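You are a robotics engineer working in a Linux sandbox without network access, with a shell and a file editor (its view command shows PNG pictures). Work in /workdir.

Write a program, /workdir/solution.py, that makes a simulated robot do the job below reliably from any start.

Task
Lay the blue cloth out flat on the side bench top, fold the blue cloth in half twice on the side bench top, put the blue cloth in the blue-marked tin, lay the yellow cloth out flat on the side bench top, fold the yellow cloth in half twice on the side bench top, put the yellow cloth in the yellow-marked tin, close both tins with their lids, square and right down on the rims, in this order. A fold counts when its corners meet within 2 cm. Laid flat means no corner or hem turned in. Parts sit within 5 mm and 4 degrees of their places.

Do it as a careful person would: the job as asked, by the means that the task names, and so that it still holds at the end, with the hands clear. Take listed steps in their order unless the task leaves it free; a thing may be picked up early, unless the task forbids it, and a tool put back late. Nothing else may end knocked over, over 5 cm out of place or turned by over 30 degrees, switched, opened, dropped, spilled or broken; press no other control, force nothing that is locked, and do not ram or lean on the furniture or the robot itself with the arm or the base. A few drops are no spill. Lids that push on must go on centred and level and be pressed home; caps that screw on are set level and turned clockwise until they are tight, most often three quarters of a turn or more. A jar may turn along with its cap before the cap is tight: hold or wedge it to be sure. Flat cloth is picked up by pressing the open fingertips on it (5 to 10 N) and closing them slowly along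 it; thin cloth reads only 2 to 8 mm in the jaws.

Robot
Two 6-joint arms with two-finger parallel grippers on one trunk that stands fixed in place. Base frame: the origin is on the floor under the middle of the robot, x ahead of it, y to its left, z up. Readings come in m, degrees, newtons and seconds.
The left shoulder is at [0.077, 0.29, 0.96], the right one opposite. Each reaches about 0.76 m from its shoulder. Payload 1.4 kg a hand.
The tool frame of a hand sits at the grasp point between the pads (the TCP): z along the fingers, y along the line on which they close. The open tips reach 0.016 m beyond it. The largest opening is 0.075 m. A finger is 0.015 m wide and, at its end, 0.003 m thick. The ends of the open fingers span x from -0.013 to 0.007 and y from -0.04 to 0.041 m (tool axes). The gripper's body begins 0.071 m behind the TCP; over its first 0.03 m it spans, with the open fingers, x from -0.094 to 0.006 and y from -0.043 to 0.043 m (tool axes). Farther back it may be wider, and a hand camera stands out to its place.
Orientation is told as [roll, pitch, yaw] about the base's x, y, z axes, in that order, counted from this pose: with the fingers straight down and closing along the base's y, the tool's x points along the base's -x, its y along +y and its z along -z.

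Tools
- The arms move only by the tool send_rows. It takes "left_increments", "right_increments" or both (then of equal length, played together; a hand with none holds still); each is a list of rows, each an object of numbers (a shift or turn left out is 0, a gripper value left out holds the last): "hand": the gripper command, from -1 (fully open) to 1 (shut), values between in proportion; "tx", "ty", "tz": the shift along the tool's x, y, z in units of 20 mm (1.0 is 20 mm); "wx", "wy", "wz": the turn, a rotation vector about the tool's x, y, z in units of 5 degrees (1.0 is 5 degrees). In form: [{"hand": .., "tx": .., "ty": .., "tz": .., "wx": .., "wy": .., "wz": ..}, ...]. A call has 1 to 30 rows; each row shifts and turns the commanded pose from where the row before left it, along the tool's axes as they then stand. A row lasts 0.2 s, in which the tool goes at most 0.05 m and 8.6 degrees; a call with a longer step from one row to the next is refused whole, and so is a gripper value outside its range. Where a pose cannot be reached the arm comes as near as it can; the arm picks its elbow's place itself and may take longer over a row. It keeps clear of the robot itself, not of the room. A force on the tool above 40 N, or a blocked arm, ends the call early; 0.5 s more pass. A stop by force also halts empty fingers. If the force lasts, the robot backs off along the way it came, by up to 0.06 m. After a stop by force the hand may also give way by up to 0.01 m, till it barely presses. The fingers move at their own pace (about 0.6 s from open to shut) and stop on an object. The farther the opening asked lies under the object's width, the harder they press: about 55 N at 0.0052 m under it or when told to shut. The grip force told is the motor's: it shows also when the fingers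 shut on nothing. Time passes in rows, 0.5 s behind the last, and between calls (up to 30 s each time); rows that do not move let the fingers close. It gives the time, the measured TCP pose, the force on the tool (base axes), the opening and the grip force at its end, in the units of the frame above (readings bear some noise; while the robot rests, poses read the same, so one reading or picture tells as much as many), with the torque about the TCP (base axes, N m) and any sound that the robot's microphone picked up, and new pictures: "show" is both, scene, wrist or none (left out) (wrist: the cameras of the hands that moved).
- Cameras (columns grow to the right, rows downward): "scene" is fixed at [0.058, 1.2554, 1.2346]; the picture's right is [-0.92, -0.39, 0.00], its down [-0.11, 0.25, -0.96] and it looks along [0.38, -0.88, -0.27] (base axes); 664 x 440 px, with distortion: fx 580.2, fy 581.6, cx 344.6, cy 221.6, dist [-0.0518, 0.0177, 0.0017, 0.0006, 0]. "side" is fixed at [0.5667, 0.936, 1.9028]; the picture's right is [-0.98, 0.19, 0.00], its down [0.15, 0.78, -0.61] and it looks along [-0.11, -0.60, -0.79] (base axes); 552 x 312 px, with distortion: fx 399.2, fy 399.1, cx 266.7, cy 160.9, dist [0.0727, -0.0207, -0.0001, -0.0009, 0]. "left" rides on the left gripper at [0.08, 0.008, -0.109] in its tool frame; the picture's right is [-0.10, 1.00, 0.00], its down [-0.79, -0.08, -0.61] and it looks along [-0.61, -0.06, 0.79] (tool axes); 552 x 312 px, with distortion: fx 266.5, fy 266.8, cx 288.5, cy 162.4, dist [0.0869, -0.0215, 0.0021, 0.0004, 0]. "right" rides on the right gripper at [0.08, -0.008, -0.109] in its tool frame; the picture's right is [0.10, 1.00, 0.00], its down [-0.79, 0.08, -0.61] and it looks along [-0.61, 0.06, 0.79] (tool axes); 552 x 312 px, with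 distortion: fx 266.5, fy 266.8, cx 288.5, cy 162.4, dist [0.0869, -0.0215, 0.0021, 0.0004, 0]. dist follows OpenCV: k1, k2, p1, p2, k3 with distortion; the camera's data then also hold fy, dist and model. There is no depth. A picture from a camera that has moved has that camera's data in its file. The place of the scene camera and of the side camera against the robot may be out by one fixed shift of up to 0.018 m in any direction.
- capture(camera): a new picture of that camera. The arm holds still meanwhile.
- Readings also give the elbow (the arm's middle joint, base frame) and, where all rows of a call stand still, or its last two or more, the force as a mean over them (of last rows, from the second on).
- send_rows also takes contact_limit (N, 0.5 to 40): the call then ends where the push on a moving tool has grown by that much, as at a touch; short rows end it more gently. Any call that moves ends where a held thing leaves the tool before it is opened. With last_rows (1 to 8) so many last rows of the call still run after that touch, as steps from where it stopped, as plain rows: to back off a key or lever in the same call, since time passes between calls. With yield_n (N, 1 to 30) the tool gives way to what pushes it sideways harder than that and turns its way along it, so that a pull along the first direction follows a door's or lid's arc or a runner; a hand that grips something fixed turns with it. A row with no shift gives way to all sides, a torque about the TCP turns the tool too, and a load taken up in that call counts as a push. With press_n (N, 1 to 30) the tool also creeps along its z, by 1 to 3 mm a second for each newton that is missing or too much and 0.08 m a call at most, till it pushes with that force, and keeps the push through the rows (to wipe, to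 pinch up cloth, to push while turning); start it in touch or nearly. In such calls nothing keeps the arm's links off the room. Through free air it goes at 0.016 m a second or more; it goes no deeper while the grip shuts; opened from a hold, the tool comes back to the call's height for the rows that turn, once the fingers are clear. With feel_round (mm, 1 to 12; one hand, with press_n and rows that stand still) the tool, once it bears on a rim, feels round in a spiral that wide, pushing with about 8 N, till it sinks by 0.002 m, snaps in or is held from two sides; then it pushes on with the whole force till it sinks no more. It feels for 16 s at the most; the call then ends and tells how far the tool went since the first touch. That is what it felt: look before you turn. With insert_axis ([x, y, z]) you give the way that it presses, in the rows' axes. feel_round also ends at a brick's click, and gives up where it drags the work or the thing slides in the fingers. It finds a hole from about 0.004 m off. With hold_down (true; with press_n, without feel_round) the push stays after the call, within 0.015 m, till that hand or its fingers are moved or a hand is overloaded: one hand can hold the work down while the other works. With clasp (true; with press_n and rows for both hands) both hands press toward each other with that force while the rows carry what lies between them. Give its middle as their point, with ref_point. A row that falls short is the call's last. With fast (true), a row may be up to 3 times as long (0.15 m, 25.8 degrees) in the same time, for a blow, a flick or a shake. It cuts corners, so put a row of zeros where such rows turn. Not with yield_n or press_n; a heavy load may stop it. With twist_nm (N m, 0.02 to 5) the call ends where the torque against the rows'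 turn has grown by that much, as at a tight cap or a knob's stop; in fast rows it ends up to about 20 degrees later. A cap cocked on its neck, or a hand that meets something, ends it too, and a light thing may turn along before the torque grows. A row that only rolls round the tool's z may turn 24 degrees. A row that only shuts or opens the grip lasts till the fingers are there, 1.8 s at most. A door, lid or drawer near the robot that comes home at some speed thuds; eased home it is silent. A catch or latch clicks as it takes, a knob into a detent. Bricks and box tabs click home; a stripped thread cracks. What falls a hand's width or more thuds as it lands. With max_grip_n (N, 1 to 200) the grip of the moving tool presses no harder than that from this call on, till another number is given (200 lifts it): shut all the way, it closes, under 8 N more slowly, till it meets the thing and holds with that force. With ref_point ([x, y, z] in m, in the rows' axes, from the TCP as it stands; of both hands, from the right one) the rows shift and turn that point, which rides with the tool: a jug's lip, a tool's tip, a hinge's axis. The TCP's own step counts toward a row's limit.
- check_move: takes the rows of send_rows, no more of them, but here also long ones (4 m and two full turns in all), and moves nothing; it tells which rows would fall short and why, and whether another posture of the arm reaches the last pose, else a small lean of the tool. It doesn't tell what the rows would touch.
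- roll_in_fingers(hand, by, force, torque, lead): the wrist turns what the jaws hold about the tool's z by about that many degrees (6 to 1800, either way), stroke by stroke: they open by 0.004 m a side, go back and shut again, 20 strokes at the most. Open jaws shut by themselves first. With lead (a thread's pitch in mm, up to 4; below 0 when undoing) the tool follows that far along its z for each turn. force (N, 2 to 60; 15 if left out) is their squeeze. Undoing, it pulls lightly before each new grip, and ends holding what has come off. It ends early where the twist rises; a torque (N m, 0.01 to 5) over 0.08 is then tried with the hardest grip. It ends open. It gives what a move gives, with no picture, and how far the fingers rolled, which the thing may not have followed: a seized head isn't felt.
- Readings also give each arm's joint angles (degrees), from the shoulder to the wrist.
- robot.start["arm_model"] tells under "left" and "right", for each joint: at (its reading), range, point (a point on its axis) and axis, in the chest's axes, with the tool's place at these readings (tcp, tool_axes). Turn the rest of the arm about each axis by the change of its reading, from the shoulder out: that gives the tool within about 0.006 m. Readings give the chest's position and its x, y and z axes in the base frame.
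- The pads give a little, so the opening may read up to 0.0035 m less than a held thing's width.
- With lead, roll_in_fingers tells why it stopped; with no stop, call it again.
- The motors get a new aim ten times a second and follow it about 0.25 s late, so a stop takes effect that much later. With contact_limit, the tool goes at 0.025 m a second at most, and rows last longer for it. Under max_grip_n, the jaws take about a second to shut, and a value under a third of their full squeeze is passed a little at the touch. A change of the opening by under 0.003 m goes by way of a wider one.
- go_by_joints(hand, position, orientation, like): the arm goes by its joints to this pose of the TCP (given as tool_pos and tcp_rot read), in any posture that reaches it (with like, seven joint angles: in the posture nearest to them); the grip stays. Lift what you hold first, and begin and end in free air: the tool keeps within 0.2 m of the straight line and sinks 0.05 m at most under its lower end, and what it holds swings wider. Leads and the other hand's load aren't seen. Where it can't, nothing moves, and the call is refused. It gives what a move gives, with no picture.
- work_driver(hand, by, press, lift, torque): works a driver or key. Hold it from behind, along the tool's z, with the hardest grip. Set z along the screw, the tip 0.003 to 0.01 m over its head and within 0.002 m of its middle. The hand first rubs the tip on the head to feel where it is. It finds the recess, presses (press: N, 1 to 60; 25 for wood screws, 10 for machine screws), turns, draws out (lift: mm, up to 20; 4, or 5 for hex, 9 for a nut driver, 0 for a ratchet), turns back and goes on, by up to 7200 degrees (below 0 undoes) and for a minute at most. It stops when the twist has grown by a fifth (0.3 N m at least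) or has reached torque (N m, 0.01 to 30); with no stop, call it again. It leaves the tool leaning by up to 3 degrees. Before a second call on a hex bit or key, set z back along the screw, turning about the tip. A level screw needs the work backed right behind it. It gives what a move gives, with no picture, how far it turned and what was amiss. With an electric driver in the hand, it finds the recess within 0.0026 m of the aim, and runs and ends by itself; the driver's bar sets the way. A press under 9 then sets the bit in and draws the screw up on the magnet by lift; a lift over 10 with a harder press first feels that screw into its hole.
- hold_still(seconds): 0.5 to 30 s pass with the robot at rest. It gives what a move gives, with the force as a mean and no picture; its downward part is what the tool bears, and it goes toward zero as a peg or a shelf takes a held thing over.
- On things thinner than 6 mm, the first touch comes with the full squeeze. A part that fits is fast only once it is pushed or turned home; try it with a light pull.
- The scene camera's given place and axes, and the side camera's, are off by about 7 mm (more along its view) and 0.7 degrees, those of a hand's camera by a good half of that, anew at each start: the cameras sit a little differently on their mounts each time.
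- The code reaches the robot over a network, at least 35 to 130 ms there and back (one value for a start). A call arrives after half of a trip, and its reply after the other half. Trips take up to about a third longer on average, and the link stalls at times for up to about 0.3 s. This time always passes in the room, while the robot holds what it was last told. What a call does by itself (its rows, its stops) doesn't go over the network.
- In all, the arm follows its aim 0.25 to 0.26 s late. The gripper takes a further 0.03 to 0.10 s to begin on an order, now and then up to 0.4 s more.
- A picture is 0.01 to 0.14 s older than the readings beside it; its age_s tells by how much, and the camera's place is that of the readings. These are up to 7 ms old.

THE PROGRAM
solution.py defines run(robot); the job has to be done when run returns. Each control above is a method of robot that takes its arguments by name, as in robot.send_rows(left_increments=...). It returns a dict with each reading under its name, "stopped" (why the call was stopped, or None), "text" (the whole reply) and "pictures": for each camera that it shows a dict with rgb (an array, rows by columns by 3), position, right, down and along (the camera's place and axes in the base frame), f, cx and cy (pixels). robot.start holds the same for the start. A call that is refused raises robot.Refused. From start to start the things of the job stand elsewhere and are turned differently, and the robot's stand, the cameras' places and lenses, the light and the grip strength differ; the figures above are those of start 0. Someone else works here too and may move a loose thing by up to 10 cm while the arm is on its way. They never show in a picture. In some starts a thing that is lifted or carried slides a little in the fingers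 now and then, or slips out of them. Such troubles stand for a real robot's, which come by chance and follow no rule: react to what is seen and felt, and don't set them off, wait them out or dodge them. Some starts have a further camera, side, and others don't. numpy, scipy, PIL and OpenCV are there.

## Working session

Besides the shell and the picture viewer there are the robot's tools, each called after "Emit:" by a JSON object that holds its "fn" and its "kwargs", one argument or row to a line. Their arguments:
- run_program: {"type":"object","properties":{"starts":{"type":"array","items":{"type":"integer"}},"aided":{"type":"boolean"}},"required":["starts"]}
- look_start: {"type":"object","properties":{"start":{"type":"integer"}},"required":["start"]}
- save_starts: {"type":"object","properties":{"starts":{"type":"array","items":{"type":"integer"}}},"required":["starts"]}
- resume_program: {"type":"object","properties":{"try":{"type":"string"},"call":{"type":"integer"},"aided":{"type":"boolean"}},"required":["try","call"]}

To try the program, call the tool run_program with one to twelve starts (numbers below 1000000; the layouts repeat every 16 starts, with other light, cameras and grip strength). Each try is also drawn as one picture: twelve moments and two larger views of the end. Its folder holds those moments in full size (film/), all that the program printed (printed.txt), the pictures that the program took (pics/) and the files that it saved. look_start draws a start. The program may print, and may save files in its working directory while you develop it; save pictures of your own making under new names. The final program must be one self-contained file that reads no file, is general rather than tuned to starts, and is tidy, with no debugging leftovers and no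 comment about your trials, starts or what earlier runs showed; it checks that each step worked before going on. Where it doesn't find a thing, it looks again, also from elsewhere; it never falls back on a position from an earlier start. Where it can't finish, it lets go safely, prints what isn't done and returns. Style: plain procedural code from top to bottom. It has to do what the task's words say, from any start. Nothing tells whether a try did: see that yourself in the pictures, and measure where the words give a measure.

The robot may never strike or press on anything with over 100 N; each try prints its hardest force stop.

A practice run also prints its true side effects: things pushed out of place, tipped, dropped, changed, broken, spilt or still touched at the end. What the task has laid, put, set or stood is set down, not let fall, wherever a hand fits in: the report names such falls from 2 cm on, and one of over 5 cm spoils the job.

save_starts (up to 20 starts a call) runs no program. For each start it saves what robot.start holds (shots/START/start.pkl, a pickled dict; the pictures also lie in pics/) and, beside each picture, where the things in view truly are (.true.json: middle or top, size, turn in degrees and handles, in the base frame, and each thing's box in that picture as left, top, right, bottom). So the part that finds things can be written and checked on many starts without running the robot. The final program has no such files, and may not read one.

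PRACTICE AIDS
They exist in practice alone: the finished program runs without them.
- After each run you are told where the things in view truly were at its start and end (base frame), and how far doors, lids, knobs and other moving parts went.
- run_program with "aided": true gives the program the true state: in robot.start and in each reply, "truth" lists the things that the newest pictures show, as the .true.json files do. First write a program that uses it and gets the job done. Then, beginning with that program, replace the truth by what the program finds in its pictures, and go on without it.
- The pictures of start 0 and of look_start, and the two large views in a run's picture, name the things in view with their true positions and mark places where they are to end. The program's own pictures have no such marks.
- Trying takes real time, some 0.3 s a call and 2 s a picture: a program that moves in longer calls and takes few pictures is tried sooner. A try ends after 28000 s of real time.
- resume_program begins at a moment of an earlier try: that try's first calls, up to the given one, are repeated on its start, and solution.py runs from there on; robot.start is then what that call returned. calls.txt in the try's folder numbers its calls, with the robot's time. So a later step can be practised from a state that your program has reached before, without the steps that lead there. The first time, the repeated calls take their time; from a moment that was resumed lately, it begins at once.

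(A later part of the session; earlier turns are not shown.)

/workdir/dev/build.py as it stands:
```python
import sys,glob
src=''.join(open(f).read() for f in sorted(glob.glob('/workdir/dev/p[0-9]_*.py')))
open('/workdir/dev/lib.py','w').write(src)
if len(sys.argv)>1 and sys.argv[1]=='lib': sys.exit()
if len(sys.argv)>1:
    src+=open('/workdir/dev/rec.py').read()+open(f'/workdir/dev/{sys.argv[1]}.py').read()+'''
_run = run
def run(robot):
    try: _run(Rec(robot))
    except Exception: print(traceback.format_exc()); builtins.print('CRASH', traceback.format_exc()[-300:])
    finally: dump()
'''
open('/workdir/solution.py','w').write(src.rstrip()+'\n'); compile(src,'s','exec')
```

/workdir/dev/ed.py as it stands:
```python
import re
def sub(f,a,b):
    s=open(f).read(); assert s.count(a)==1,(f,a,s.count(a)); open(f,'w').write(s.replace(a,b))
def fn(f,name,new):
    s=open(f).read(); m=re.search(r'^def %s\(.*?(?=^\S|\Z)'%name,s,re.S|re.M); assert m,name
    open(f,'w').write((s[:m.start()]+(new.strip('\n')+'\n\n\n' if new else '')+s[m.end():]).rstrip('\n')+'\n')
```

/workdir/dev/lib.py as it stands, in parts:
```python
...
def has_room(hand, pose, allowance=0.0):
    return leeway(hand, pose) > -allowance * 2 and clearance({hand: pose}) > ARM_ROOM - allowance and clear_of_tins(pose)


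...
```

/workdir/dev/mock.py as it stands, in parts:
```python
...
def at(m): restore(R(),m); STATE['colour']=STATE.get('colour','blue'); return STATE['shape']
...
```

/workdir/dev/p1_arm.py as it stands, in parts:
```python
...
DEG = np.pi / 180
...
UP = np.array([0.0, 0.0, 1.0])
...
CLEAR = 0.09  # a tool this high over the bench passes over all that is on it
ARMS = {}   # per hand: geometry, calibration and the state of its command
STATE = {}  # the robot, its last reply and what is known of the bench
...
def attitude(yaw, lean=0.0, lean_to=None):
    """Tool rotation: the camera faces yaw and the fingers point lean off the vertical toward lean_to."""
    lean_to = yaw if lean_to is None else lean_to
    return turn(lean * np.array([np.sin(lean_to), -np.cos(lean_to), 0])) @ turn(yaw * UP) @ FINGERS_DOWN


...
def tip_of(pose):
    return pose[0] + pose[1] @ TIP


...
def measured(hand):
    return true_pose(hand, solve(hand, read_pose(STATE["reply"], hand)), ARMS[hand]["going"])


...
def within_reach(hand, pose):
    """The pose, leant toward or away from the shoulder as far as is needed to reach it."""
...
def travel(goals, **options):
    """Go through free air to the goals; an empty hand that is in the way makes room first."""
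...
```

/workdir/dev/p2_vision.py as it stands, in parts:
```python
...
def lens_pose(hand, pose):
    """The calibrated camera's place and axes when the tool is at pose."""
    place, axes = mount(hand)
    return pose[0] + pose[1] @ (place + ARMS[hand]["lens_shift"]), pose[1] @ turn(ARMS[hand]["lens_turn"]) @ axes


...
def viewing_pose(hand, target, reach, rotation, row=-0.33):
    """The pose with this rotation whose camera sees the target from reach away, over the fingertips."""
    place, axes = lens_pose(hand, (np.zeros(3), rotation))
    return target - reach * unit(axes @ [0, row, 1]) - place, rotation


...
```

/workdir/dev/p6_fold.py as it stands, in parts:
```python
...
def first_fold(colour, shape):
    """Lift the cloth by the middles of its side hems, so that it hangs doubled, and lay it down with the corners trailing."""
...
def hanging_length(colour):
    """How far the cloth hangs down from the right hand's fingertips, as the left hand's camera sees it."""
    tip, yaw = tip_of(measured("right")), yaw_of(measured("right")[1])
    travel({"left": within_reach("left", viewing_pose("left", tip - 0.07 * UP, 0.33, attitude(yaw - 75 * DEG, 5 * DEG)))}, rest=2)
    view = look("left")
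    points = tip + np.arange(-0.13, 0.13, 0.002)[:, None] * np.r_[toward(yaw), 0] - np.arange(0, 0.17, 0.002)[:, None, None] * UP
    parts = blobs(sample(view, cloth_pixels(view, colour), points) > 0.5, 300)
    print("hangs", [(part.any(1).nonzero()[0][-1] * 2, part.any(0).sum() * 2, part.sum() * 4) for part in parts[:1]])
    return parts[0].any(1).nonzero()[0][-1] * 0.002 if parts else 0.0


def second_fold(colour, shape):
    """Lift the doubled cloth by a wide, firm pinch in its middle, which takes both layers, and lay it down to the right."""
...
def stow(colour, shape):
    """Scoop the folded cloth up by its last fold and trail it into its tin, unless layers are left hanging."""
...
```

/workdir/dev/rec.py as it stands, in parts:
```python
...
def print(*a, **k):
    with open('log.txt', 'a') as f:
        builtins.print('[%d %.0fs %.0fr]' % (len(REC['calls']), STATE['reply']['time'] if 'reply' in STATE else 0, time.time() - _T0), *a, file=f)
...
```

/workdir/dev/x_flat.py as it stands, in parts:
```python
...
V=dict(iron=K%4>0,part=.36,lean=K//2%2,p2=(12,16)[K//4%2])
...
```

```bash
cd /workdir/dev; cat p5_flat.py; cat mock.py; cat M; grep -n "^def " p2_vision.py p7_lids.py; nproc
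```

```text
# ---------------------------------------------------------------- laying flat

SPANS = np.array([[[0, 3], [1, 2]], [[0, 1], [3, 2]], [[0, 2], [1, 3]]])  # between corners: across, along and diagonal


def spread(plan, middle):
    """Lift the cloth by the held edge and lay it down, trailing behind that edge.

    The hands come down backward, which lays out the tips that dangle beyond them.
    """
    way, gap = np.array([plan["way"], 0]), max(grip["gap"] for grip in plan["grips"].values())
    first, last = middle - way * (CLOTH / 2 + 0.07), middle + way * (CLOTH / 2 - 0.03)
    first[0] = max(first[0], STATE["near"] - 0.03, ARMS["left"]["base"][0] + 0.18)
    route = ((first + way * 0.01, 0.215), (first + way * 0.06, 0.19), (first + way * 0.12, 0.155), (last - way * 0.01, 0.036), (last, 0.026))
    if not (hang(plan, first, CLOTH + 0.03) and carry([edge_at(plan, spot + overhang(plan), up) for spot, up in route], stride=0.02)):
        return False
    outward = {hand: unit((plan["rotations"][hand] @ grip["rotation"].T @ np.r_[grip["bite"][0] - grip["bite"][1], 0])[:2])
               for hand, grip in plan["grips"].items()}
    slant = {hand: unit(way + SIDE[hand] * plan["line"]) for hand in HANDS}
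    if not carry([{hand: here(hand, 0.004, -0.02 * slant[hand]) for hand in HANDS}], stride=0.005, rest=1):
        return False
    print("laid")
    release({hand: outward[hand] * gap / 2 + 0.022 * slant[hand] for hand in HANDS}, gap, 5)
    if V["iron"]:
        iron(outward)
    return rise(HANDS, 0.08, stride=0.02)


def iron(ways):
    """Brush the open fingers outward over the tips that stand up beyond them, and press those flat."""
    steps = ((0, 0.005), (0, 0.009), (0, 0.009), (0.005, 0.008), (0.01, 0.007), (0.013, 0.005), (0.013, 0))
    play({hand: [within_reach(hand, tip_pose(tip_of(measured(hand))[:2] + way * out, up, aimed(hand)[1])) for out, up in steps]
          for hand, way in ways.items()}, push=[0] * len(steps) + [2], rest=3, free=False)


def draw_out(colour, shape):
    """Lift the heap by a corner, or else by a tip of it, and trail it over the free part of the bench."""
    corners, (vertices, bend) = find_corners(shape), find_vertices(shape)
    options = [(grip["cost"] + 2 * (k not in corners) + (not shape["hem"][k]) + STATE["chance"].uniform(0, 0.7)
                + tried_before(grip["target"]), grip)
               for k in list(vertices[bend[vertices] > 0]) + list(range(0, len(bend), 80))
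               for grip in find_grips("left", shape, shape["outline"][k])]
    if not options:
        return False
    grip = min(options, key=lambda option: option[0])[1]
    STATE["tried"].append(grip["target"])
    if not pinch(colour, {"left": grip}):
        return False
    tail, head = work_spot(colour) + [0.05, -0.1], work_spot(colour) + [-0.04, 0.17]
    rotation = attitude(np.clip(yaw_of(aimed("left")[1]), -50 * DEG, 20 * DEG))
    top = tip_pose(tail, 0.33, rotation)
    up = [here("left", 0.05), here("left", 0.2, (shape["middle"] - grip["target"]) / 2), straight(here("left", 0.33), top, 2)[0], top]
    down = [tip_pose(tail + (head - tail) * part, height, rotation) for part, height in ((0.2, 0.25), (0.9, 0.03), (1, 0.008))]
    if not (carry([{"left": pose} for pose in up], stride=0.03, rest=3) and carry([{"left": pose} for pose in down])):
        return False
    release({"left": unit(head - tail) * PINCH_GAP / 2})
    return rise(["left"], 0.08, stride=0.02)


def tried_before(target):
    """The extra cost of a target for the attempts that have just failed near it."""
    return 2.5 * sum(distance(target, tried) < 0.03 for tried in STATE["tried"])


def rated_edges(shape):
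    """Pairs of outline points to spread the cloth by, the best first: ends of a hem, or tips far apart."""
    outline, corners, (vertices, bend) = shape["outline"], find_corners(shape), find_vertices(shape)
    pairs = []
    for first, last in find_hems(shape):
        length = (last - first) % len(outline) * 0.001
        if 0.13 < length < 1.1 * CLOTH:
            loose = [k not in corners for k in (first, last)]
            pairs.append((max(CLOTH - length, 0) / 0.025 + 1.5 * sum(loose), first, last, (CLOTH - length) * (loose[1] - loose[0])))
    for a, b in itertools.combinations(vertices[bend[vertices] > 0], 2):
        if distance(outline[a], outline[b]) > 0.16:
            pairs.append((10 - 8 * distance(outline[a], outline[b]) + sum(k not in corners for k in (a, b)), a, b, 0))
    return sorted([(cost + STATE["chance"].uniform(0, 0.7) + tried_before(outline[a]) + tried_before(outline[b]),
                    outline[a], outline[b], *rest) for cost, a, b, *rest in pairs], key=lambda edge: edge[0])


def find_quad(shape):
    """Corners of the four-sided figure that fits the outline: near right, far right, far left, near left."""
    outline = shape["outline"]
    middle, _, angle = cv2.minAreaRect(outline.astype(np.float32))
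    sides = []
    for normal in wrap(angle * DEG, np.pi / 2) + np.array([2, 3, 0, 1]) * np.pi / 2:
        out, along = (outline - middle) @ toward(normal), (outline - middle) @ toward(normal + np.pi / 2)
        sides.append(fit_line(outline[out.max() - out < np.minimum(along.max() - np.abs(along) - 0.01, out.max())]))
    return np.array([meeting(sides[k], sides[(k + 1) % 4]) for k in range(4)])


def off_outline(shape, points):
    return np.linalg.norm(shape["outline"] - points[:, None], axis=2).min(1)


def corner_indices(shape):
    """Indices of the outline's farthest points along its diagonals: near right, far right, far left, near left."""
    quad = find_quad(shape)
    return [(shape["outline"] @ diagonal(quad, k)).argmax() for k in range(4)]


def diagonal(quad, k):
    return unit(unit(quad[k] - quad[k - 1]) + unit(quad[k] - quad[(k + 1) % 4]))


def outline_corners(shape):
    return shape["outline"][corner_indices(shape)]


def tip_angle(colour, shape, tip, out):
    """The angle of the outline at a corner that points this way, in the view that shows it best."""
    def merit(view):
        way = view["place"] - above(tip, 0)
        shown = sample(view, ~grown(ARMS[view["hand"]]["fingers"], 9), grid(tip - out * 0.015, 0.04, 0.004)).mean()
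        return shown ** 8 * way[2] / (way @ way) ** 2

    near = cloth_shape([max(shape["views"], key=merit)], colour, tip, 0.075, 0.002, 0.0007)
    if near is None:
        return np.pi
    reach = np.where(np.linalg.norm(near["outline"] - tip, axis=1) < 0.03, near["outline"] @ out, -1)
    steps = reach.argmax() + np.arange(-25, 26)
    outline = np.roll(near["outline"], -round(steps[reach.take(steps, mode="wrap") > reach.max() - 0.005].mean()), 0)
    return np.arccos(unit(outline[6:13].mean(0) - outline[0]) @ unit(outline[-12:-5].mean(0) - outline[0]) * 0.9999)


def corner_faults(colour, shape):
    """For each corner of a spread cloth: whether it is turned in, which blunts it, and how far it falls short of a full square's."""
    quad, corners = find_quad(shape), outline_corners(shape)
    angles = np.array([tip_angle(colour, shape, corners[k], diagonal(quad, k)) for k in range(4)])
    short = np.array([np.sort(slack(shape)[(SPANS == k).any(2)])[:2].mean() for k in range(4)])
    print("flat? area %.2f" % (shape["area"] / CLOTH ** 2), np.round(slack(shape).ravel() * 1e3), np.round(angles / DEG), np.round(short * 1e3))
    return angles > 152 * DEG, short


def slack(shape):
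    """By how much the corners are too close together, for each of the SPANS."""
    ends = outline_corners(shape)[SPANS]
    return CLOTH * np.sqrt([[1], [1], [2]]) - np.linalg.norm(ends[:, :, 0] - ends[:, :, 1], axis=2)


def stances(hand, spots, other):
    """Lists of poses in which the hand presses its shut fingertips on the spots, leaning away from the other place."""
    base, found = ARMS[hand]["base"], []
    far = max(spots, key=lambda spot: distance(spot, base))
    for yaw, lean in itertools.product((0, -45, 45, -90, 90), (0, 16, 32)):
        upright = tip_pose(far, 0.01, attitude(heading(far - base[:2]) + yaw * DEG))
        rotation = within_reach(hand, leant(upright, lean * DEG, heading(other - spots[0])))[1]
        poses = [tip_pose(spot, 0, rotation) for spot in spots]
        if all(leeway(hand, pose) > 0 and clear_of_tins(pose) for pose in poses):
            found.append((np.arccos(min(-rotation[2, 2], 1)) + abs(yaw) * DEG / 6, poses))
    return found


def put_down(hand, pose, push):
    """Bring the shut fingertips down on a place and press."""
    high, low = (within_reach(hand, (pose[0] + up * UP, pose[1])) for up in (0.07, 0.018))
    if not (travel({hand: high}, gaps={hand: 0}) and move({hand: low}, stride=0.02, rest=2)):
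        return False
    settle({hand: low}, 0.003)
    return play({hand: straight(aimed(hand), pose, 4) + [pose] * 2}, push=[0, 0, 0, 0, push / 2, push], free=False)


def stroke(lines, push):
    """Press a hand's shut fingertips on the start of each of two lines and draw them along, both at once."""
    for line in lines:
        while in_tins(line[1], 0.022) and distance(*line) > 0.004:
            line[1] += unit(line[0] - line[1]) * 0.004
    options = [(a[0] + b[0], dict(zip(hands, (a[1], b[1])))) for hands in (HANDS, HANDS[::-1]) for a, b in
               itertools.product(stances(hands[0], lines[0], lines[1][0]), stances(hands[1], lines[1], lines[0][0]))]
    for _, poses in sorted(options, key=lambda option: option[0]):
        if all(clearance({hand: within_reach(hand, (first[0] + up * UP, first[1])) for (hand, (first, _)), up in zip(poses.items(), lifts)})
               > ARM_ROOM + 0.012 for lifts in ((0, 0), (0, 0.07), (0.08, 0.08))):
            if all(put_down(hand, first, push) for hand, (first, _) in poses.items()):
                play({hand: straight(*ends, 5) for hand, ends in poses.items()}, push=push, rest=2, free=False)
                print("  stroked", *[(hand[0], np.round(tip_of(a)[:2], 2), round(distance(a[0], b[0]) * 1e3), fingers(hand, tip_of(a)[:2], unit(b[0] - a[0])[:2]).split("inner")[1][:-7]) for hand, (a, b) in poses.items()])
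            rise(HANDS, 0.03, stride=0.015)
            return rise(HANDS, CLEAR, gaps=dict.fromkeys(HANDS, PINCH_GAP))
    print("no stance")
    return False


def stretch(shape):
    """Draw apart the pairs of corners between which the cloth is slackest."""
    corners, quad, short = outline_corners(shape), find_quad(shape), slack(shape)
    worst = short.max(1).argmax()
    for ends, length in zip(SPANS[worst], short[worst]):
        if length > 0.004:
            spots = [corners[k] - diagonal(quad, k) * 0.014 for k in ends]
            stroke([[a, a + unit(a - b) * (length / 2 + 0.016)] for a, b in (spots, spots[::-1])], 4)


def respread(colour, shape, edges):
    """Spread the cloth by the best of these edges, or draw it out with one hand where two can't hold it."""
    plan = plan_hold(shape, edges)
    if plan is None:
        done = draw_out(colour, shape)
    else:
        print("plan: way", plan["way"], "cost %.1f" % plan["cost"])
        STATE["tried"] += [grip["target"] for grip in plan["grips"].values()]
        done = pinch_both(colour, plan) and spread(plan, work_spot(colour) + [0, plan["shift"]])
    if done:
        STATE["cloths"][colour], STATE["tried"] = around(work_spot(colour), 0.16), []


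def flatten(colour, shape, tolerance):
    """Tell whether the cloth lies flat; if it doesn't, spread or stretch it once."""
    edges = rated_edges(shape)[:8]
    if shape["area"] > 0.8 * CLOTH ** 2:
        (tucked, short), corners, worst = corner_faults(colour, shape), outline_corners(shape), slack(shape).max()
        if max(worst, 0.024 * tucked.any()) < tolerance + 0.002 * STATE["stretches"] and shape["area"] > 0.96 * CLOTH ** 2:
            return True
        if not tucked.any() and worst < 0.045 and STATE["stretches"] < 2:
            stretch(shape)
            STATE["stretches"] += 1
            return False
        faults = np.maximum(3 * tucked, np.clip(short / 0.01, 0, 4)) + list(map(tried_before, corners))
        edges = [(cost + 4, *rest) for cost, *rest in edges[:3]] + [
            (faults[ends].sum() + STATE["chance"].uniform(0, 1), *corners[ends], 0) for ends in SPANS[:2].reshape(4, 2)]
    STATE["stretches"] = 0
    respread(colour, shape, edges)
    return False
# dry run of motion code with an ideal robot; shapes come from recorded marks
import sys,os,pickle; os.makedirs('/tmp/m_start0',exist_ok=True); os.chdir('/tmp/m_start0'); open('log.txt','w')
exec(open('/workdir/solution.py').read())
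class R:
    Refused=KeyError; start=dict(pictures={})
    def send_rows(s,**k):
        r=dict(STATE['reply'],stopped=None,text=''); n=0
        for h in HANDS:
            if h+'_increments' not in k: continue
            n=len(k[h+'_increments']); assert all(np.isfinite(list(x.values())).all() for x in k[h+'_increments'])
            p,m=chain(h,ARMS[h]['joints'])[1]; r[h+'_tool_pos']=p; r[h+'_tcp_rot']=Rotation.from_matrix(m@FINGERS_DOWN).as_euler('xyz',degrees=True); r[h+'_finger_gap']=max(ARMS[h]['gap'],.002)
            if leeway(h,aimed(h))<-DEG: print('LEEWAY',h,leeway(h,aimed(h))/DEG,[f.name for f in traceback.extract_stack()[-5:-1]])
        if clearance({})<.02: print('CLEAR',clearance({}))
        r['time']+=n*.2+.6; return r
    def hold_still(s,**k): return STATE['reply']
def approach(hand,colour,grip): return travel({hand:closing_pose(grip,0,.06)},gaps={hand:distance(*grip['bite'])}) and move({hand:closing_pose(grip,0,.02)})
truth=lambda *a,**k:None; look=lambda *a:None
def at(m): restore(R(),m); STATE['colour']=STATE.get('colour','blue'); return STATE['shape']
exec(sys.stdin.read())
builtins.print(open('log.txt').read())
#!/bin/bash
# M run starts... : compact chain log
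R=$1; shift
for s in "$@"; do /workdir/dev/L ${R}_start$s "state|flat\?|plan|isn't|stroked|stance|swept|fold|extent|left behind|pinched|hang|\] in |stowed|\] tin|short: [^s]|short: stopped.*(force|robot)|Error|not done|NOTE" 170 | sed 's/state open/S/; s/the cloth isn.t where it was seen/ISNT/; s/plan: way/P/; s/array//g; s/{.kind.: 0}//' | awk '/ S 0\.[1-7]/{print $1,$2,$3; next}{print}' | tr '\n' '~' | sed 's/~\[[0-9]*\] \(P\|ISNT\)/ \1/g' | tr '~' '\n'; done
p2_vision.py:4:def mount(hand):
p2_vision.py:11:def lens_pose(hand, pose):
p2_vision.py:17:def place_view(view):
p2_vision.py:22:def look(hand):
p2_vision.py:34:def project(view, points):
p2_vision.py:47:def rays(view, pixels):
p2_vision.py:54:def on_level(view, pixels, height=0.0):
p2_vision.py:61:def sample(view, image, points):
p2_vision.py:67:def grid(middle, half, step, height=0.0):
p2_vision.py:73:def box(size):
p2_vision.py:77:def closed(mask, size):
p2_vision.py:81:def opened(mask, size):
p2_vision.py:85:def shrunk(mask, size):
p2_vision.py:89:def grown(mask, size):
p2_vision.py:93:def blobs(mask, smallest):
p2_vision.py:100:def tint(view, name):
p2_vision.py:110:def viewing_pose(hand, target, reach, rotation, row=-0.33):
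p2_vision.py:123:def find_lettering(view, colour):
p2_vision.py:137:def find_fingertips(hand, views):
p2_vision.py:155:def match_patches(views, middle, search):
p2_vision.py:196:def adjust(views, tips, sightings, heights):
p2_vision.py:229:def calibration_poses(hand, targets, count, rng):
p2_vision.py:251:def note_labels(views):
p2_vision.py:266:def calibrate():
p2_vision.py:295:def fit_views(views, tips):
p7_lids.py:10:def edge_map(views, points):
p7_lids.py:21:def square_sides(yaw, side, offsets, outs):
p7_lids.py:28:def fit_squares(views, middle, yaws, reach, height, side, offsets=(0.0,)):
p7_lids.py:52:def find_knobs(view):
p7_lids.py:69:def find_lids(views):
p7_lids.py:85:def seek_lid(colour):
p7_lids.py:98:def locate_tins():
p7_lids.py:113:def tins_yaw():
p7_lids.py:119:def composed(frame, pose):
p7_lids.py:124:def inverse(pose):
p7_lids.py:128:def lid_route(colour):
p7_lids.py:137:def knob_grip(lid, goals):
p7_lids.py:150:def holds_knob():
p7_lids.py:154:def take_lid(spot, yaw, base, goals):
p7_lids.py:177:def put_lid(grip, route):
p7_lids.py:187:def leave_lid():
p7_lids.py:194:def press_lid_home(colour):
p7_lids.py:211:def close_tin(colour):
2
```

```bash
cd /workdir/dev; sed -n 100,122p p2_vision.py; python3 - <<'E'
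from ed import *
sub('p6_fold.py','''    travel({"left": within_reach("left", viewing_pose("left", tip - 0.07 * UP, 0.33, attitude(yaw - 75 * DEG, 5 * DEG)))}, rest=2)
''','''    poses = [viewing_pose("left", tip - 0.07 * UP, reach, attitude(yaw - side * DEG, lean * DEG)) for reach, lean, side in
             itertools.product((0.3, 0.36, 0.42, 0.5), (30, 20, 10), (80, 60, 45))]
    pose = next((pose for pose in poses if has_room("left", pose, -0.01) and pose[0][2] > STATE["bench_z"] + CLEAR), None)
    if pose is None or not travel({"left": pose}, rest=2):
        return 0.0
''')
E
python3 build.py x_flat; python3 mock.py <<'E'
import numpy as np
def look(h):
    v=dict(ARMS[h]['lens']); v['place'],v['axes']=lens_pose(h,measured(h)); v['rgb']=np.zeros((312,552,3),np.uint8)+100; v['hand']=h; print('LOOK',v['place'],tip_of(measured('right'))); return v
V['lean']=1
s=at('066_start19/mark_316.pkl'); STATE['colour']='yellow'; print(first_fold('yellow',s))
s=at('066_start19/mark_374.pkl'); print(second_fold('yellow',s))
s=at('066_start19/mark_404.pkl'); print(stow('yellow',s))
s=at('066_start19/mark_404.pkl'); print(stow('blue',s))
E
```

```text
def tint(view, name):
    """Mask of the blue, yellow or wood-coloured pixels, by colour ratios."""
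    red, green, blue = np.moveaxis(np.log(cv2.GaussianBlur(view["rgb"].astype(np.float32), (0, 0), 0.8) + 4), 2, 0)
    if name == "blue":
        return blue - red > 0.45
    if name == "yellow":
        return (green - blue > 0.85) & (red - green < 0.5)
    return (red - blue > 0.3) & (green - blue < 0.7) & (red - green > 0.1)


def viewing_pose(hand, target, reach, rotation, row=-0.33):
    """The pose with this rotation whose camera sees the target from reach away, over the fingertips."""
    place, axes = lens_pose(hand, (np.zeros(3), rotation))
    return target - reach * unit(axes @ [0, row, 1]) - place, rotation


# ---------------------------------------------------------------- calibration

TIPS = np.array([[0.005, -0.0395, 0.014], [0.005, 0.0395, 0.014]])  # of the open fingers, tool frame
PATCH, PATCH_STEP = 10, 0.0015
DOUBT = np.r_[np.array([1, 1, 1, 2, 2, 3]) * DEG, [0.006] * 3, [0.005] * 3, [0.4 * DEG] * 3]


[0 587s 0r]   pinch left [0.43 0.16] yaw -93 lean 15 corner 0 off nan gap 2.0 tilt -0.0 outer -1,-0.0 inner 1,-0.0 F 2,-0 T -0.06
[0 587s 0r]   pinch right [ 0.42 -0.08] yaw 89 lean 15 corner 0 off nan gap 2.0 tilt 0.0 outer -1,-0.0 inner 1,-0.0 F -2,1 T 0.00
[0 605s 0r] taut at 0.314 of 0.314
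[0 605s 0r] hang no truth
[0 614s 0r] fold1 no truth
[0 614s 0r] True
[0 679s 0r]   pinch right [0.38 0.03] yaw 1 lean 21 corner 0 off nan gap 2.0 tilt 0.0 outer -1,-0.0 inner 1,-0.0 F 0,0 T -0.02
[0 680s 0r] pinched no truth
[0 685s 0r] hang no truth
[0 689s 0r] LOOK [0.336 0.432 1.028] [0.38  0.16  0.865]
[0 689s 0r] hangs []
[0 697s 0r] fold2 no truth
[0 697s 0r] True
[0 728s 0r]   pinch right [ 0.37 -0.03] yaw 0 lean 21 corner 0 off nan gap 2.0 tilt 7.0 outer -1,-0.2 inner 1,0.1 F 0,0 T 0.05
[0 730s 0r] pinched no truth
[0 732s 1r] hang no truth
[0 732s 1r] hang wanted 79
[0 736s 1r] LOOK [0.334 0.311 1.043] [0.374 0.039 0.88 ]
[0 736s 1r] hangs []
[0 749s 1r] stowed no truth
[0 749s 1r] tin [ 585. -211.]
[0 749s 1r] True
[0 728s 1r]   pinch right [ 0.37 -0.03] yaw 0 lean 0 corner 0 off nan gap 2.0 tilt 7.0 outer -1,-0.1 inner 1,0.1 F 0,0 T 0.05
[0 730s 1r] pinched no truth
[0 732s 1r] hang no truth
[0 732s 1r] hang wanted 79
[0 736s 1r] LOOK [0.339 0.265 1.004] [0.374 0.039 0.88 ]
[0 736s 1r] hangs []
[0 748s 1r] stowed no truth
[0 748s 1r] tin [ 403. -216.]
[0 748s 1r] True
```

Emit:
{"fn": "run_program", "kwargs": {
  "starts": [4,7,9,12,13,14,15,16,18,19,21,26],
  "aided": true
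}}

```text
start 4: the program ran to its end; ended at 1093 s after 592 calls; force stops 0; side effects: blue polisher is still touched; picture: runs/067_start4/film.png
truly, at the start (base frame, m): blue cloth middle [0.264, 0.274, 0.744], its own corners [[0.217, 0.357, 0.731], [0.272, 0.301, 0.731], [0.297, 0.221, 0.746], [0.225, 0.326, 0.731]], 30% lying open; side bench top top [0.434, 0.01, 0.73], turned -90.0 degrees; blue-marked tin top [0.304, -0.17, 0.733], turned -90.0 degrees; yellow cloth middle [0.51, 0.283, 0.744], its own corners [[0.408, 0.342, 0.732], [0.432, 0.307, 0.731], [0.611, 0.282, 0.731], [0.588, 0.325, 0.732]], 27% lying open; yellow-marked tin top [0.486, -0.17, 0.733], turned -90.0 degrees; square tin lid middle [0.279, -0.377, 0.747], turned -93.0 degrees; square tin lid middle [0.581, -0.374, 0.747], turned -97.0 degrees; strapped tin pair middle [0.395, -0.17, 0.75], turned -90.0 degrees
truly, at the end (base frame, m): blue cloth middle [0.432, 0.089, 0.734], its own corners [[0.525, -0.032, 0.738], [0.324, -0.022, 0.735], [0.32, 0.204, 0.744], [0.518, 0.167, 0.731]], 85% lying open; side bench top top [0.434, 0.01, 0.73], turned -90.0 degrees; blue-marked tin top [0.304, -0.171, 0.733], turned -90.0 degrees; yellow cloth middle [0.51, 0.283, 0.744], its own corners [[0.408, 0.342, 0.732], [0.432, 0.307, 0.731], [0.611, 0.282, 0.731], [0.588, 0.325, 0.732]], 27% lying open; yellow-marked tin top [0.486, -0.17, 0.733], turned -90.0 degrees; square tin lid middle [0.279, -0.377, 0.747], turned -93.0 degrees; square tin lid middle [0.581, -0.374, 0.747], turned -97.0 degrees; strapped tin pair middle [0.395, -0.17, 0.75], turned -90.0 degrees

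start 7: the program ran to its end; ended at 1068 s after 547 calls; force stops 0; side effects: none; picture: runs/067_start7/film.png
truly, at the start (base frame, m): blue cloth middle [0.321, 0.336, 0.748], its own corners [[0.307, 0.439, 0.731], [0.319, 0.364, 0.731], [0.355, 0.255, 0.731], [0.27, 0.391, 0.731]], 30% lying open; side bench top top [0.484, -0.04, 0.73], turned -90.0 degrees; blue-marked tin top [0.354, -0.22, 0.733], turned -90.0 degrees; yellow cloth middle [0.598, 0.325, 0.744], its own corners [[0.49, 0.326, 0.735], [0.536, 0.302, 0.731], [0.724, 0.27, 0.731], [0.629, 0.424, 0.731]], 37% lying open; yellow-marked tin top [0.536, -0.22, 0.733], turned -90.0 degrees; square tin lid middle [0.344, -0.415, 0.747], turned -94.0 degrees; square tin lid middle [0.62, -0.419, 0.747], turned -96.0 degrees; strapped tin pair middle [0.445, -0.22, 0.75], turned -90.0 degrees
truly, at the end (base frame, m): blue cloth middle [0.456, 0.052, 0.733], its own corners [[0.559, -0.056, 0.731], [0.389, -0.039, 0.731], [0.325, 0.158, 0.731], [0.556, 0.181, 0.739]], 86% lying open; side bench top top [0.484, -0.04, 0.73], turned -90.0 degrees; blue-marked tin top [0.354, -0.22, 0.733], turned -90.0 degrees; yellow cloth middle [0.598, 0.325, 0.744], its own corners [[0.49, 0.326, 0.735], [0.536, 0.302, 0.731], [0.724, 0.27, 0.731], [0.629, 0.424, 0.731]], 37% lying open; yellow-marked tin top [0.536, -0.22, 0.733], turned -90.0 degrees; square tin lid middle [0.344, -0.415, 0.747], turned -94.0 degrees; square tin lid middle [0.62, -0.419, 0.747], turned -96.0 degrees; strapped tin pair middle [0.445, -0.22, 0.75], turned -90.0 degrees

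start 9: the program ran to its end; ended at 1086 s after 599 calls; force stops 0; side effects: blue polisher is still touched; picture: runs/067_start9/film.png
truly, at the start (base frame, m): blue cloth middle [0.427, 0.18, 0.746], its own corners [[0.399, 0.284, 0.731], [0.412, 0.207, 0.731], [0.438, 0.054, 0.78], [0.374, 0.233, 0.731]], 33% lying open; side bench top top [0.534, -0.09, 0.73], turned -90.0 degrees; blue-marked tin top [0.404, -0.27, 0.733], turned -90.0 degrees; yellow cloth middle [0.669, 0.225, 0.744], its own corners [[0.571, 0.286, 0.734], [0.595, 0.222, 0.731], [0.757, 0.194, 0.731], [0.76, 0.288, 0.732]], 38% lying open; yellow-marked tin top [0.586, -0.27, 0.733], turned -90.0 degrees; square tin lid middle [0.384, -0.486, 0.747], turned -95.0 degrees; square tin lid middle [0.652, -0.471, 0.747], turned -98.0 degrees; strapped tin pair middle [0.495, -0.27, 0.75], turned -90.0 degrees
truly, at the end (base frame, m): blue cloth middle [0.457, 0.237, 0.744], its own corners [[0.389, 0.305, 0.731], [0.458, 0.214, 0.751], [0.542, 0.151, 0.731], [0.38, 0.275, 0.745]], 31% lying open; side bench top top [0.534, -0.09, 0.73], turned -90.0 degrees; blue-marked tin top [0.404, -0.27, 0.733], turned -90.0 degrees; yellow cloth middle [0.669, 0.225, 0.744], its own corners [[0.571, 0.286, 0.734], [0.595, 0.222, 0.731], [0.757, 0.194, 0.731], [0.76, 0.288, 0.732]], 38% lying open; yellow-marked tin top [0.586, -0.27, 0.733], turned -90.0 degrees; square tin lid middle [0.384, -0.486, 0.747], turned -95.0 degrees; square tin lid middle [0.652, -0.471, 0.747], turned -98.0 degrees; strapped tin pair middle [0.495, -0.27, 0.75], turned -90.0 degrees

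start 12: the program ran to its end; ended at 1068 s after 578 calls; force stops 0; side effects: none; picture: runs/067_start12/film.png
truly, at the start (base frame, m): blue cloth middle [0.378, 0.237, 0.743], its own corners [[0.348, 0.342, 0.731], [0.391, 0.269, 0.731], [0.391, 0.083, 0.731], [0.307, 0.282, 0.731]], 44% lying open; side bench top top [0.484, -0.04, 0.73], turned -90.0 degrees; blue-marked tin top [0.354, -0.22, 0.733], turned -90.0 degrees; yellow cloth middle [0.578, 0.267, 0.741], its own corners [[0.479, 0.34, 0.731], [0.529, 0.294, 0.731], [0.65, 0.243, 0.731], [0.651, 0.326, 0.731]], 34% lying open; yellow-marked tin top [0.536, -0.22, 0.733], turned -90.0 degrees; square tin lid middle [0.327, -0.425, 0.747], turned -89.0 degrees; square tin lid middle [0.549, -0.42, 0.747], turned -88.0 degrees; strapped tin pair middle [0.445, -0.22, 0.75], turned -90.0 degrees
truly, at the end (base frame, m): blue cloth middle [0.355, 0.042, 0.739], its own corners [[0.495, 0.065, 0.741], [0.347, -0.028, 0.736], [0.264, 0.087, 0.731], [0.318, 0.073, 0.731]], 52% lying open; side bench top top [0.484, -0.04, 0.73], turned -90.0 degrees; blue-marked tin top [0.354, -0.22, 0.733], turned -90.0 degrees; yellow cloth middle [0.578, 0.267, 0.741], its own corners [[0.479, 0.34, 0.731], [0.529, 0.294, 0.731], [0.65, 0.243, 0.731], [0.651, 0.326, 0.731]], 34% lying open; yellow-marked tin top [0.536, -0.22, 0.733], turned -90.0 degrees; square tin lid middle [0.327, -0.425, 0.747], turned -89.0 degrees; square tin lid middle [0.549, -0.42, 0.747], turned -88.0 degrees; strapped tin pair middle [0.445, -0.22, 0.75], turned -90.0 degrees

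start 13: the program ran to its end; ended at 1100 s after 540 calls; force stops 0; side effects: none; picture: runs/067_start13/film.png
truly, at the start (base frame, m): blue cloth middle [0.438, 0.181, 0.746], its own corners [[0.403, 0.288, 0.731], [0.45, 0.211, 0.73], [0.48, 0.13, 0.736], [0.364, 0.218, 0.731]], 31% lying open; side bench top top [0.534, -0.14, 0.73], turned -90.0 degrees; blue-marked tin top [0.404, -0.32, 0.733], turned -90.0 degrees; yellow cloth middle [0.658, 0.204, 0.744], its own corners [[0.538, 0.207, 0.735], [0.596, 0.169, 0.731], [0.761, 0.204, 0.731], [0.698, 0.306, 0.732]], 39% lying open; yellow-marked tin top [0.586, -0.32, 0.733], turned -90.0 degrees; square tin lid middle [0.378, -0.539, 0.747], turned -90.0 degrees; square tin lid middle [0.607, -0.54, 0.747], turned -89.0 degrees; strapped tin pair middle [0.495, -0.32, 0.75], turned -90.0 degrees
truly, at the end (base frame, m): blue cloth middle [0.426, -0.007, 0.735], its own corners [[0.528, 0.05, 0.731], [0.531, -0.097, 0.731], [0.323, -0.132, 0.734], [0.348, 0.055, 0.731]], 82% lying open; side bench top top [0.534, -0.14, 0.73], turned -90.0 degrees; blue-marked tin top [0.404, -0.32, 0.733], turned -90.0 degrees; yellow cloth middle [0.658, 0.204, 0.744], its own corners [[0.538, 0.207, 0.735], [0.596, 0.169, 0.731], [0.761, 0.204, 0.731], [0.698, 0.306, 0.732]], 39% lying open; yellow-marked tin top [0.586, -0.32, 0.733], turned -90.0 degrees; square tin lid middle [0.378, -0.539, 0.747], turned -90.0 degrees; square tin lid middle [0.607, -0.54, 0.747], turned -89.0 degrees; strapped tin pair middle [0.495, -0.32, 0.75], turned -90.0 degrees

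start 14: the program ran to its end; ended at 1121 s after 591 calls; force stops 0; side effects: none; picture: runs/067_start14/film.png
truly, at the start (base frame, m): blue cloth middle [0.389, 0.355, 0.743], its own corners [[0.381, 0.455, 0.732], [0.392, 0.389, 0.731], [0.393, 0.276, 0.744], [0.354, 0.417, 0.731]], 32% lying open; side bench top top [0.484, 0.01, 0.73], turned -90.0 degrees; blue-marked tin top [0.354, -0.17, 0.733], turned -90.0 degrees; yellow cloth middle [0.603, 0.297, 0.744], its own corners [[0.499, 0.353, 0.731], [0.549, 0.312, 0.731], [0.711, 0.255, 0.731], [0.664, 0.37, 0.732]], 35% lying open; yellow-marked tin top [0.536, -0.17, 0.733], turned -90.0 degrees; square tin lid middle [0.375, -0.387, 0.747], turned -94.0 degrees; square tin lid middle [0.612, -0.377, 0.747], turned 99.0 degrees; strapped tin pair middle [0.445, -0.17, 0.75], turned -90.0 degrees
truly, at the end (base frame, m): blue cloth middle [0.396, 0.117, 0.733], its own corners [[0.523, 0.01, 0.737], [0.306, 0.004, 0.731], [0.279, 0.228, 0.731], [0.498, 0.237, 0.731]], 92% lying open; side bench top top [0.484, 0.01, 0.73], turned -90.0 degrees; blue-marked tin top [0.354, -0.17, 0.733], turned -90.0 degrees; yellow cloth middle [0.603, 0.297, 0.744], its own corners [[0.499, 0.353, 0.731], [0.549, 0.312, 0.731], [0.711, 0.255, 0.731], [0.664, 0.37, 0.732]], 35% lying open; yellow-marked tin top [0.536, -0.17, 0.733], turned -90.0 degrees; square tin lid middle [0.375, -0.387, 0.747], turned -94.0 degrees; square tin lid middle [0.612, -0.377, 0.747], turned 99.0 degrees; strapped tin pair middle [0.445, -0.17, 0.75], turned -90.0 degrees

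start 15: the program ran to its end; ended at 1112 s after 618 calls; force stops 1, the hardest at 40 N; side effects: none; picture: runs/067_start15/film.png
truly, at the start (base frame, m): blue cloth middle [0.36, 0.285, 0.745], its own corners [[0.453, 0.33, 0.772], [0.318, 0.325, 0.771], [0.284, 0.214, 0.731], [0.431, 0.184, 0.763]], 47% lying open; side bench top top [0.484, -0.04, 0.73], turned -90.0 degrees; blue-marked tin top [0.354, -0.22, 0.733], turned -90.0 degrees; yellow cloth middle [0.518, 0.298, 0.745], its own corners [[0.416, 0.367, 0.731], [0.454, 0.3, 0.73], [0.615, 0.268, 0.731], [0.578, 0.354, 0.731]], 32% lying open; yellow-marked tin top [0.536, -0.22, 0.733], turned -90.0 degrees; square tin lid middle [0.339, -0.428, 0.747], turned -82.0 degrees; square tin lid middle [0.587, -0.415, 0.747], turned -88.0 degrees; strapped tin pair middle [0.445, -0.22, 0.75], turned -90.0 degrees
truly, at the end (base frame, m): blue cloth middle [0.412, 0.043, 0.735], its own corners [[0.539, 0.143, 0.735], [0.3, 0.142, 0.731], [0.3, -0.064, 0.731], [0.492, -0.023, 0.731]], 75% lying open; side bench top top [0.484, -0.04, 0.73], turned -90.0 degrees; blue-marked tin top [0.354, -0.22, 0.733], turned -90.0 degrees; yellow cloth middle [0.519, 0.298, 0.745], its own corners [[0.418, 0.368, 0.731], [0.454, 0.301, 0.73], [0.615, 0.268, 0.731], [0.578, 0.355, 0.731]], 32% lying open; yellow-marked tin top [0.536, -0.22, 0.733], turned -90.0 degrees; square tin lid middle [0.339, -0.428, 0.747], turned -82.0 degrees; square tin lid middle [0.587, -0.415, 0.747], turned -88.0 degrees; strapped tin pair middle [0.445, -0.22, 0.75], turned -90.0 degrees

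start 16: the program ran to its end; ended at 1067 s after 537 calls; force stops 0; side effects: none; picture: runs/067_start16/film.png
truly, at the start (base frame, m): blue cloth middle [0.391, 0.293, 0.744], its own corners [[0.364, 0.39, 0.733], [0.393, 0.325, 0.731], [0.427, 0.254, 0.742], [0.334, 0.336, 0.731]], 29% lying open; side bench top top [0.534, -0.04, 0.73], turned -90.0 degrees; blue-marked tin top [0.404, -0.22, 0.733], turned -90.0 degrees; yellow cloth middle [0.631, 0.311, 0.746], its own corners [[0.539, 0.385, 0.738], [0.576, 0.339, 0.731], [0.733, 0.276, 0.731], [0.698, 0.356, 0.732]], 30% lying open; yellow-marked tin top [0.586, -0.22, 0.733], turned -90.0 degrees; square tin lid middle [0.395, -0.431, 0.747], turned -93.0 degrees; square tin lid middle [0.638, -0.43, 0.747], turned 92.0 degrees; strapped tin pair middle [0.495, -0.22, 0.75], turned -90.0 degrees
truly, at the end (base frame, m): blue cloth middle [0.39, 0.329, 0.741], its own corners [[0.365, 0.415, 0.734], [0.394, 0.361, 0.731], [0.413, 0.308, 0.749], [0.329, 0.369, 0.731]], 27% lying open; side bench top top [0.534, -0.04, 0.73], turned -90.0 degrees; blue-marked tin top [0.404, -0.22, 0.733], turned -90.0 degrees; yellow cloth middle [0.406, 0.048, 0.733], its own corners [[0.511, 0.168, 0.735], [0.293, 0.161, 0.731], [0.297, -0.08, 0.731], [0.519, -0.065, 0.732]], 91% lying open; yellow-marked tin top [0.586, -0.22, 0.733], turned -90.0 degrees; square tin lid middle [0.395, -0.431, 0.747], turned -93.0 degrees; square tin lid middle [0.638, -0.43, 0.747], turned 92.0 degrees; strapped tin pair middle [0.495, -0.22, 0.75], turned -90.0 degrees

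start 18: the program ran to its end; ended at 1061 s after 557 calls; force stops 0; side effects: none; picture: runs/067_start18/film.png
truly, at the start (base frame, m): blue cloth middle [0.307, 0.226, 0.745], its own corners [[0.269, 0.335, 0.731], [0.321, 0.257, 0.731], [0.359, 0.08, 0.731], [0.24, 0.247, 0.733]], 42% lying open; side bench top top [0.484, -0.04, 0.73], turned -90.0 degrees; blue-marked tin top [0.354, -0.22, 0.733], turned -90.0 degrees; yellow cloth middle [0.537, 0.342, 0.744], its own corners [[0.426, 0.349, 0.731], [0.479, 0.336, 0.731], [0.64, 0.364, 0.731], [0.564, 0.425, 0.731]], 31% lying open; yellow-marked tin top [0.536, -0.22, 0.733], turned -90.0 degrees; square tin lid middle [0.396, -0.425, 0.747], turned -178.0 degrees; square tin lid middle [0.645, -0.42, 0.747], turned 7.0 degrees; strapped tin pair middle [0.445, -0.22, 0.75], turned -90.0 degrees
truly, at the end (base frame, m): blue cloth middle [0.301, 0.233, 0.745], its own corners [[0.271, 0.335, 0.731], [0.326, 0.262, 0.731], [0.301, 0.127, 0.732], [0.231, 0.246, 0.733]], 34% lying open; side bench top top [0.484, -0.04, 0.73], turned -90.0 degrees; blue-marked tin top [0.353, -0.223, 0.733], turned -89.0 degrees; yellow cloth middle [0.391, 0.038, 0.733], its own corners [[0.295, 0.104, 0.731], [0.282, -0.082, 0.731], [0.514, -0.078, 0.731], [0.498, 0.155, 0.741]], 89% lying open; yellow-marked tin top [0.535, -0.221, 0.733], turned -89.0 degrees; square tin lid middle [0.396, -0.425, 0.747], turned -178.0 degrees; square tin lid middle [0.645, -0.42, 0.747], turned 7.0 degrees; strapped tin pair middle [0.444, -0.222, 0.75], turned -89.0 degrees

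start 19: the program ran to its end; ended at 1074 s after 585 calls; force stops 0; side effects: none; picture: runs/067_start19/film.png
truly, at the start (base frame, m): blue cloth middle [0.424, 0.277, 0.746], its own corners [[0.38, 0.375, 0.731], [0.444, 0.299, 0.731], [0.45, 0.131, 0.749], [0.364, 0.331, 0.731]], 36% lying open; side bench top top [0.534, -0.04, 0.73], turned -90.0 degrees; blue-marked tin top [0.404, -0.22, 0.733], turned -90.0 degrees; yellow cloth middle [0.658, 0.287, 0.741], its own corners [[0.542, 0.34, 0.734], [0.587, 0.294, 0.731], [0.758, 0.257, 0.731], [0.744, 0.356, 0.731]], 39% lying open; yellow-marked tin top [0.586, -0.22, 0.733], turned -90.0 degrees; square tin lid middle [0.422, -0.431, 0.747], turned -99.0 degrees; square tin lid middle [0.666, -0.428, 0.747], turned -169.0 degrees; strapped tin pair middle [0.495, -0.22, 0.75], turned -90.0 degrees
truly, at the end (base frame, m): blue cloth middle [0.407, 0.084, 0.733], its own corners [[0.504, 0.22, 0.731], [0.527, -0.017, 0.731], [0.295, -0.035, 0.739], [0.3, 0.2, 0.732]], 87% lying open; side bench top top [0.534, -0.04, 0.73], turned -90.0 degrees; blue-marked tin top [0.404, -0.22, 0.733], turned -90.0 degrees; yellow cloth middle [0.591, -0.24, 0.746], its own corners [[0.518, -0.177, 0.738], [0.558, -0.221, 0.737], [0.572, -0.181, 0.735], [0.541, -0.176, 0.735]], 26% lying open; yellow-marked tin top [0.586, -0.22, 0.733], turned -90.0 degrees; square tin lid middle [0.422, -0.431, 0.747], turned -99.0 degrees; square tin lid middle [0.666, -0.428, 0.747], turned -169.0 degrees; strapped tin pair middle [0.495, -0.22, 0.75], turned -90.0 degrees

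start 21: the program ran to its end; ended at 1074 s after 507 calls; force stops 1, the hardest at 40 N; side effects: none; picture: runs/067_start21/film.png
truly, at the start (base frame, m): blue cloth middle [0.34, 0.295, 0.741], its own corners [[0.304, 0.392, 0.736], [0.334, 0.327, 0.731], [0.371, 0.203, 0.74], [0.282, 0.344, 0.731]], 32% lying open; side bench top top [0.434, -0.04, 0.73], turned -90.0 degrees; blue-marked tin top [0.304, -0.22, 0.733], turned -90.0 degrees; yellow cloth middle [0.548, 0.312, 0.747], its own corners [[0.43, 0.311, 0.735], [0.488, 0.284, 0.73], [0.657, 0.321, 0.731], [0.598, 0.381, 0.731]], 30% lying open; yellow-marked tin top [0.486, -0.22, 0.733], turned -90.0 degrees; square tin lid middle [0.286, -0.438, 0.747], turned -85.0 degrees; square tin lid middle [0.564, -0.436, 0.747], turned -92.0 degrees; strapped tin pair middle [0.395, -0.22, 0.75], turned -90.0 degrees
truly, at the end (base frame, m): blue cloth middle [0.339, 0.296, 0.741], its own corners [[0.307, 0.393, 0.736], [0.335, 0.327, 0.731], [0.364, 0.22, 0.737], [0.281, 0.345, 0.731]], 32% lying open; side bench top top [0.434, -0.04, 0.73], turned -90.0 degrees; blue-marked tin top [0.308, -0.231, 0.733], turned -92.0 degrees; yellow cloth middle [0.367, 0.026, 0.733], its own corners [[0.476, -0.096, 0.74], [0.262, -0.083, 0.739], [0.254, 0.144, 0.731], [0.471, 0.13, 0.731]], 91% lying open; yellow-marked tin top [0.49, -0.239, 0.733], turned -92.0 degrees; square tin lid middle [0.286, -0.438, 0.747], turned -85.0 degrees; square tin lid middle [0.564, -0.436, 0.747], turned -92.0 degrees; strapped tin pair middle [0.399, -0.235, 0.75], turned -92.0 degrees

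start 26: the program ran to its end; ended at 1105 s after 579 calls; force stops 0; side effects: yellow polisher is still touched; picture: runs/067_start26/film.png
truly, at the start (base frame, m): blue cloth middle [0.312, 0.219, 0.747], its own corners [[0.277, 0.302, 0.731], [0.298, 0.254, 0.733], [0.345, 0.179, 0.75], [0.261, 0.262, 0.731]], 28% lying open; side bench top top [0.484, -0.04, 0.73], turned -90.0 degrees; blue-marked tin top [0.354, -0.22, 0.733], turned -90.0 degrees; yellow cloth middle [0.494, 0.258, 0.747], its own corners [[0.381, 0.281, 0.736], [0.438, 0.251, 0.731], [0.593, 0.273, 0.731], [0.544, 0.329, 0.742]], 26% lying open; yellow-marked tin top [0.536, -0.22, 0.733], turned -90.0 degrees; square tin lid middle [0.327, -0.416, 0.747], turned -88.0 degrees; square tin lid middle [0.583, -0.432, 0.747], turned -85.0 degrees; strapped tin pair middle [0.445, -0.22, 0.75], turned -90.0 degrees
truly, at the end (base frame, m): blue cloth middle [0.298, 0.222, 0.742], its own corners [[0.274, 0.316, 0.731], [0.291, 0.263, 0.731], [0.317, 0.188, 0.746], [0.241, 0.269, 0.732]], 29% lying open; side bench top top [0.484, -0.04, 0.73], turned -90.0 degrees; blue-marked tin top [0.353, -0.243, 0.733], turned -86.0 degrees; yellow cloth middle [0.374, 0.055, 0.839], its own corners [[0.326, 0.039, 0.802], [0.33, 0.036, 0.796], [0.339, 0.042, 0.77], [0.35, 0.052, 0.79]], 10% lying open; square tin lid middle [0.328, -0.418, 0.747], turned -87.0 degrees; square tin lid middle [0.583, -0.432, 0.747], turned -85.0 degrees; strapped tin pair middle [0.443, -0.236, 0.75], turned -86.0 degrees
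```

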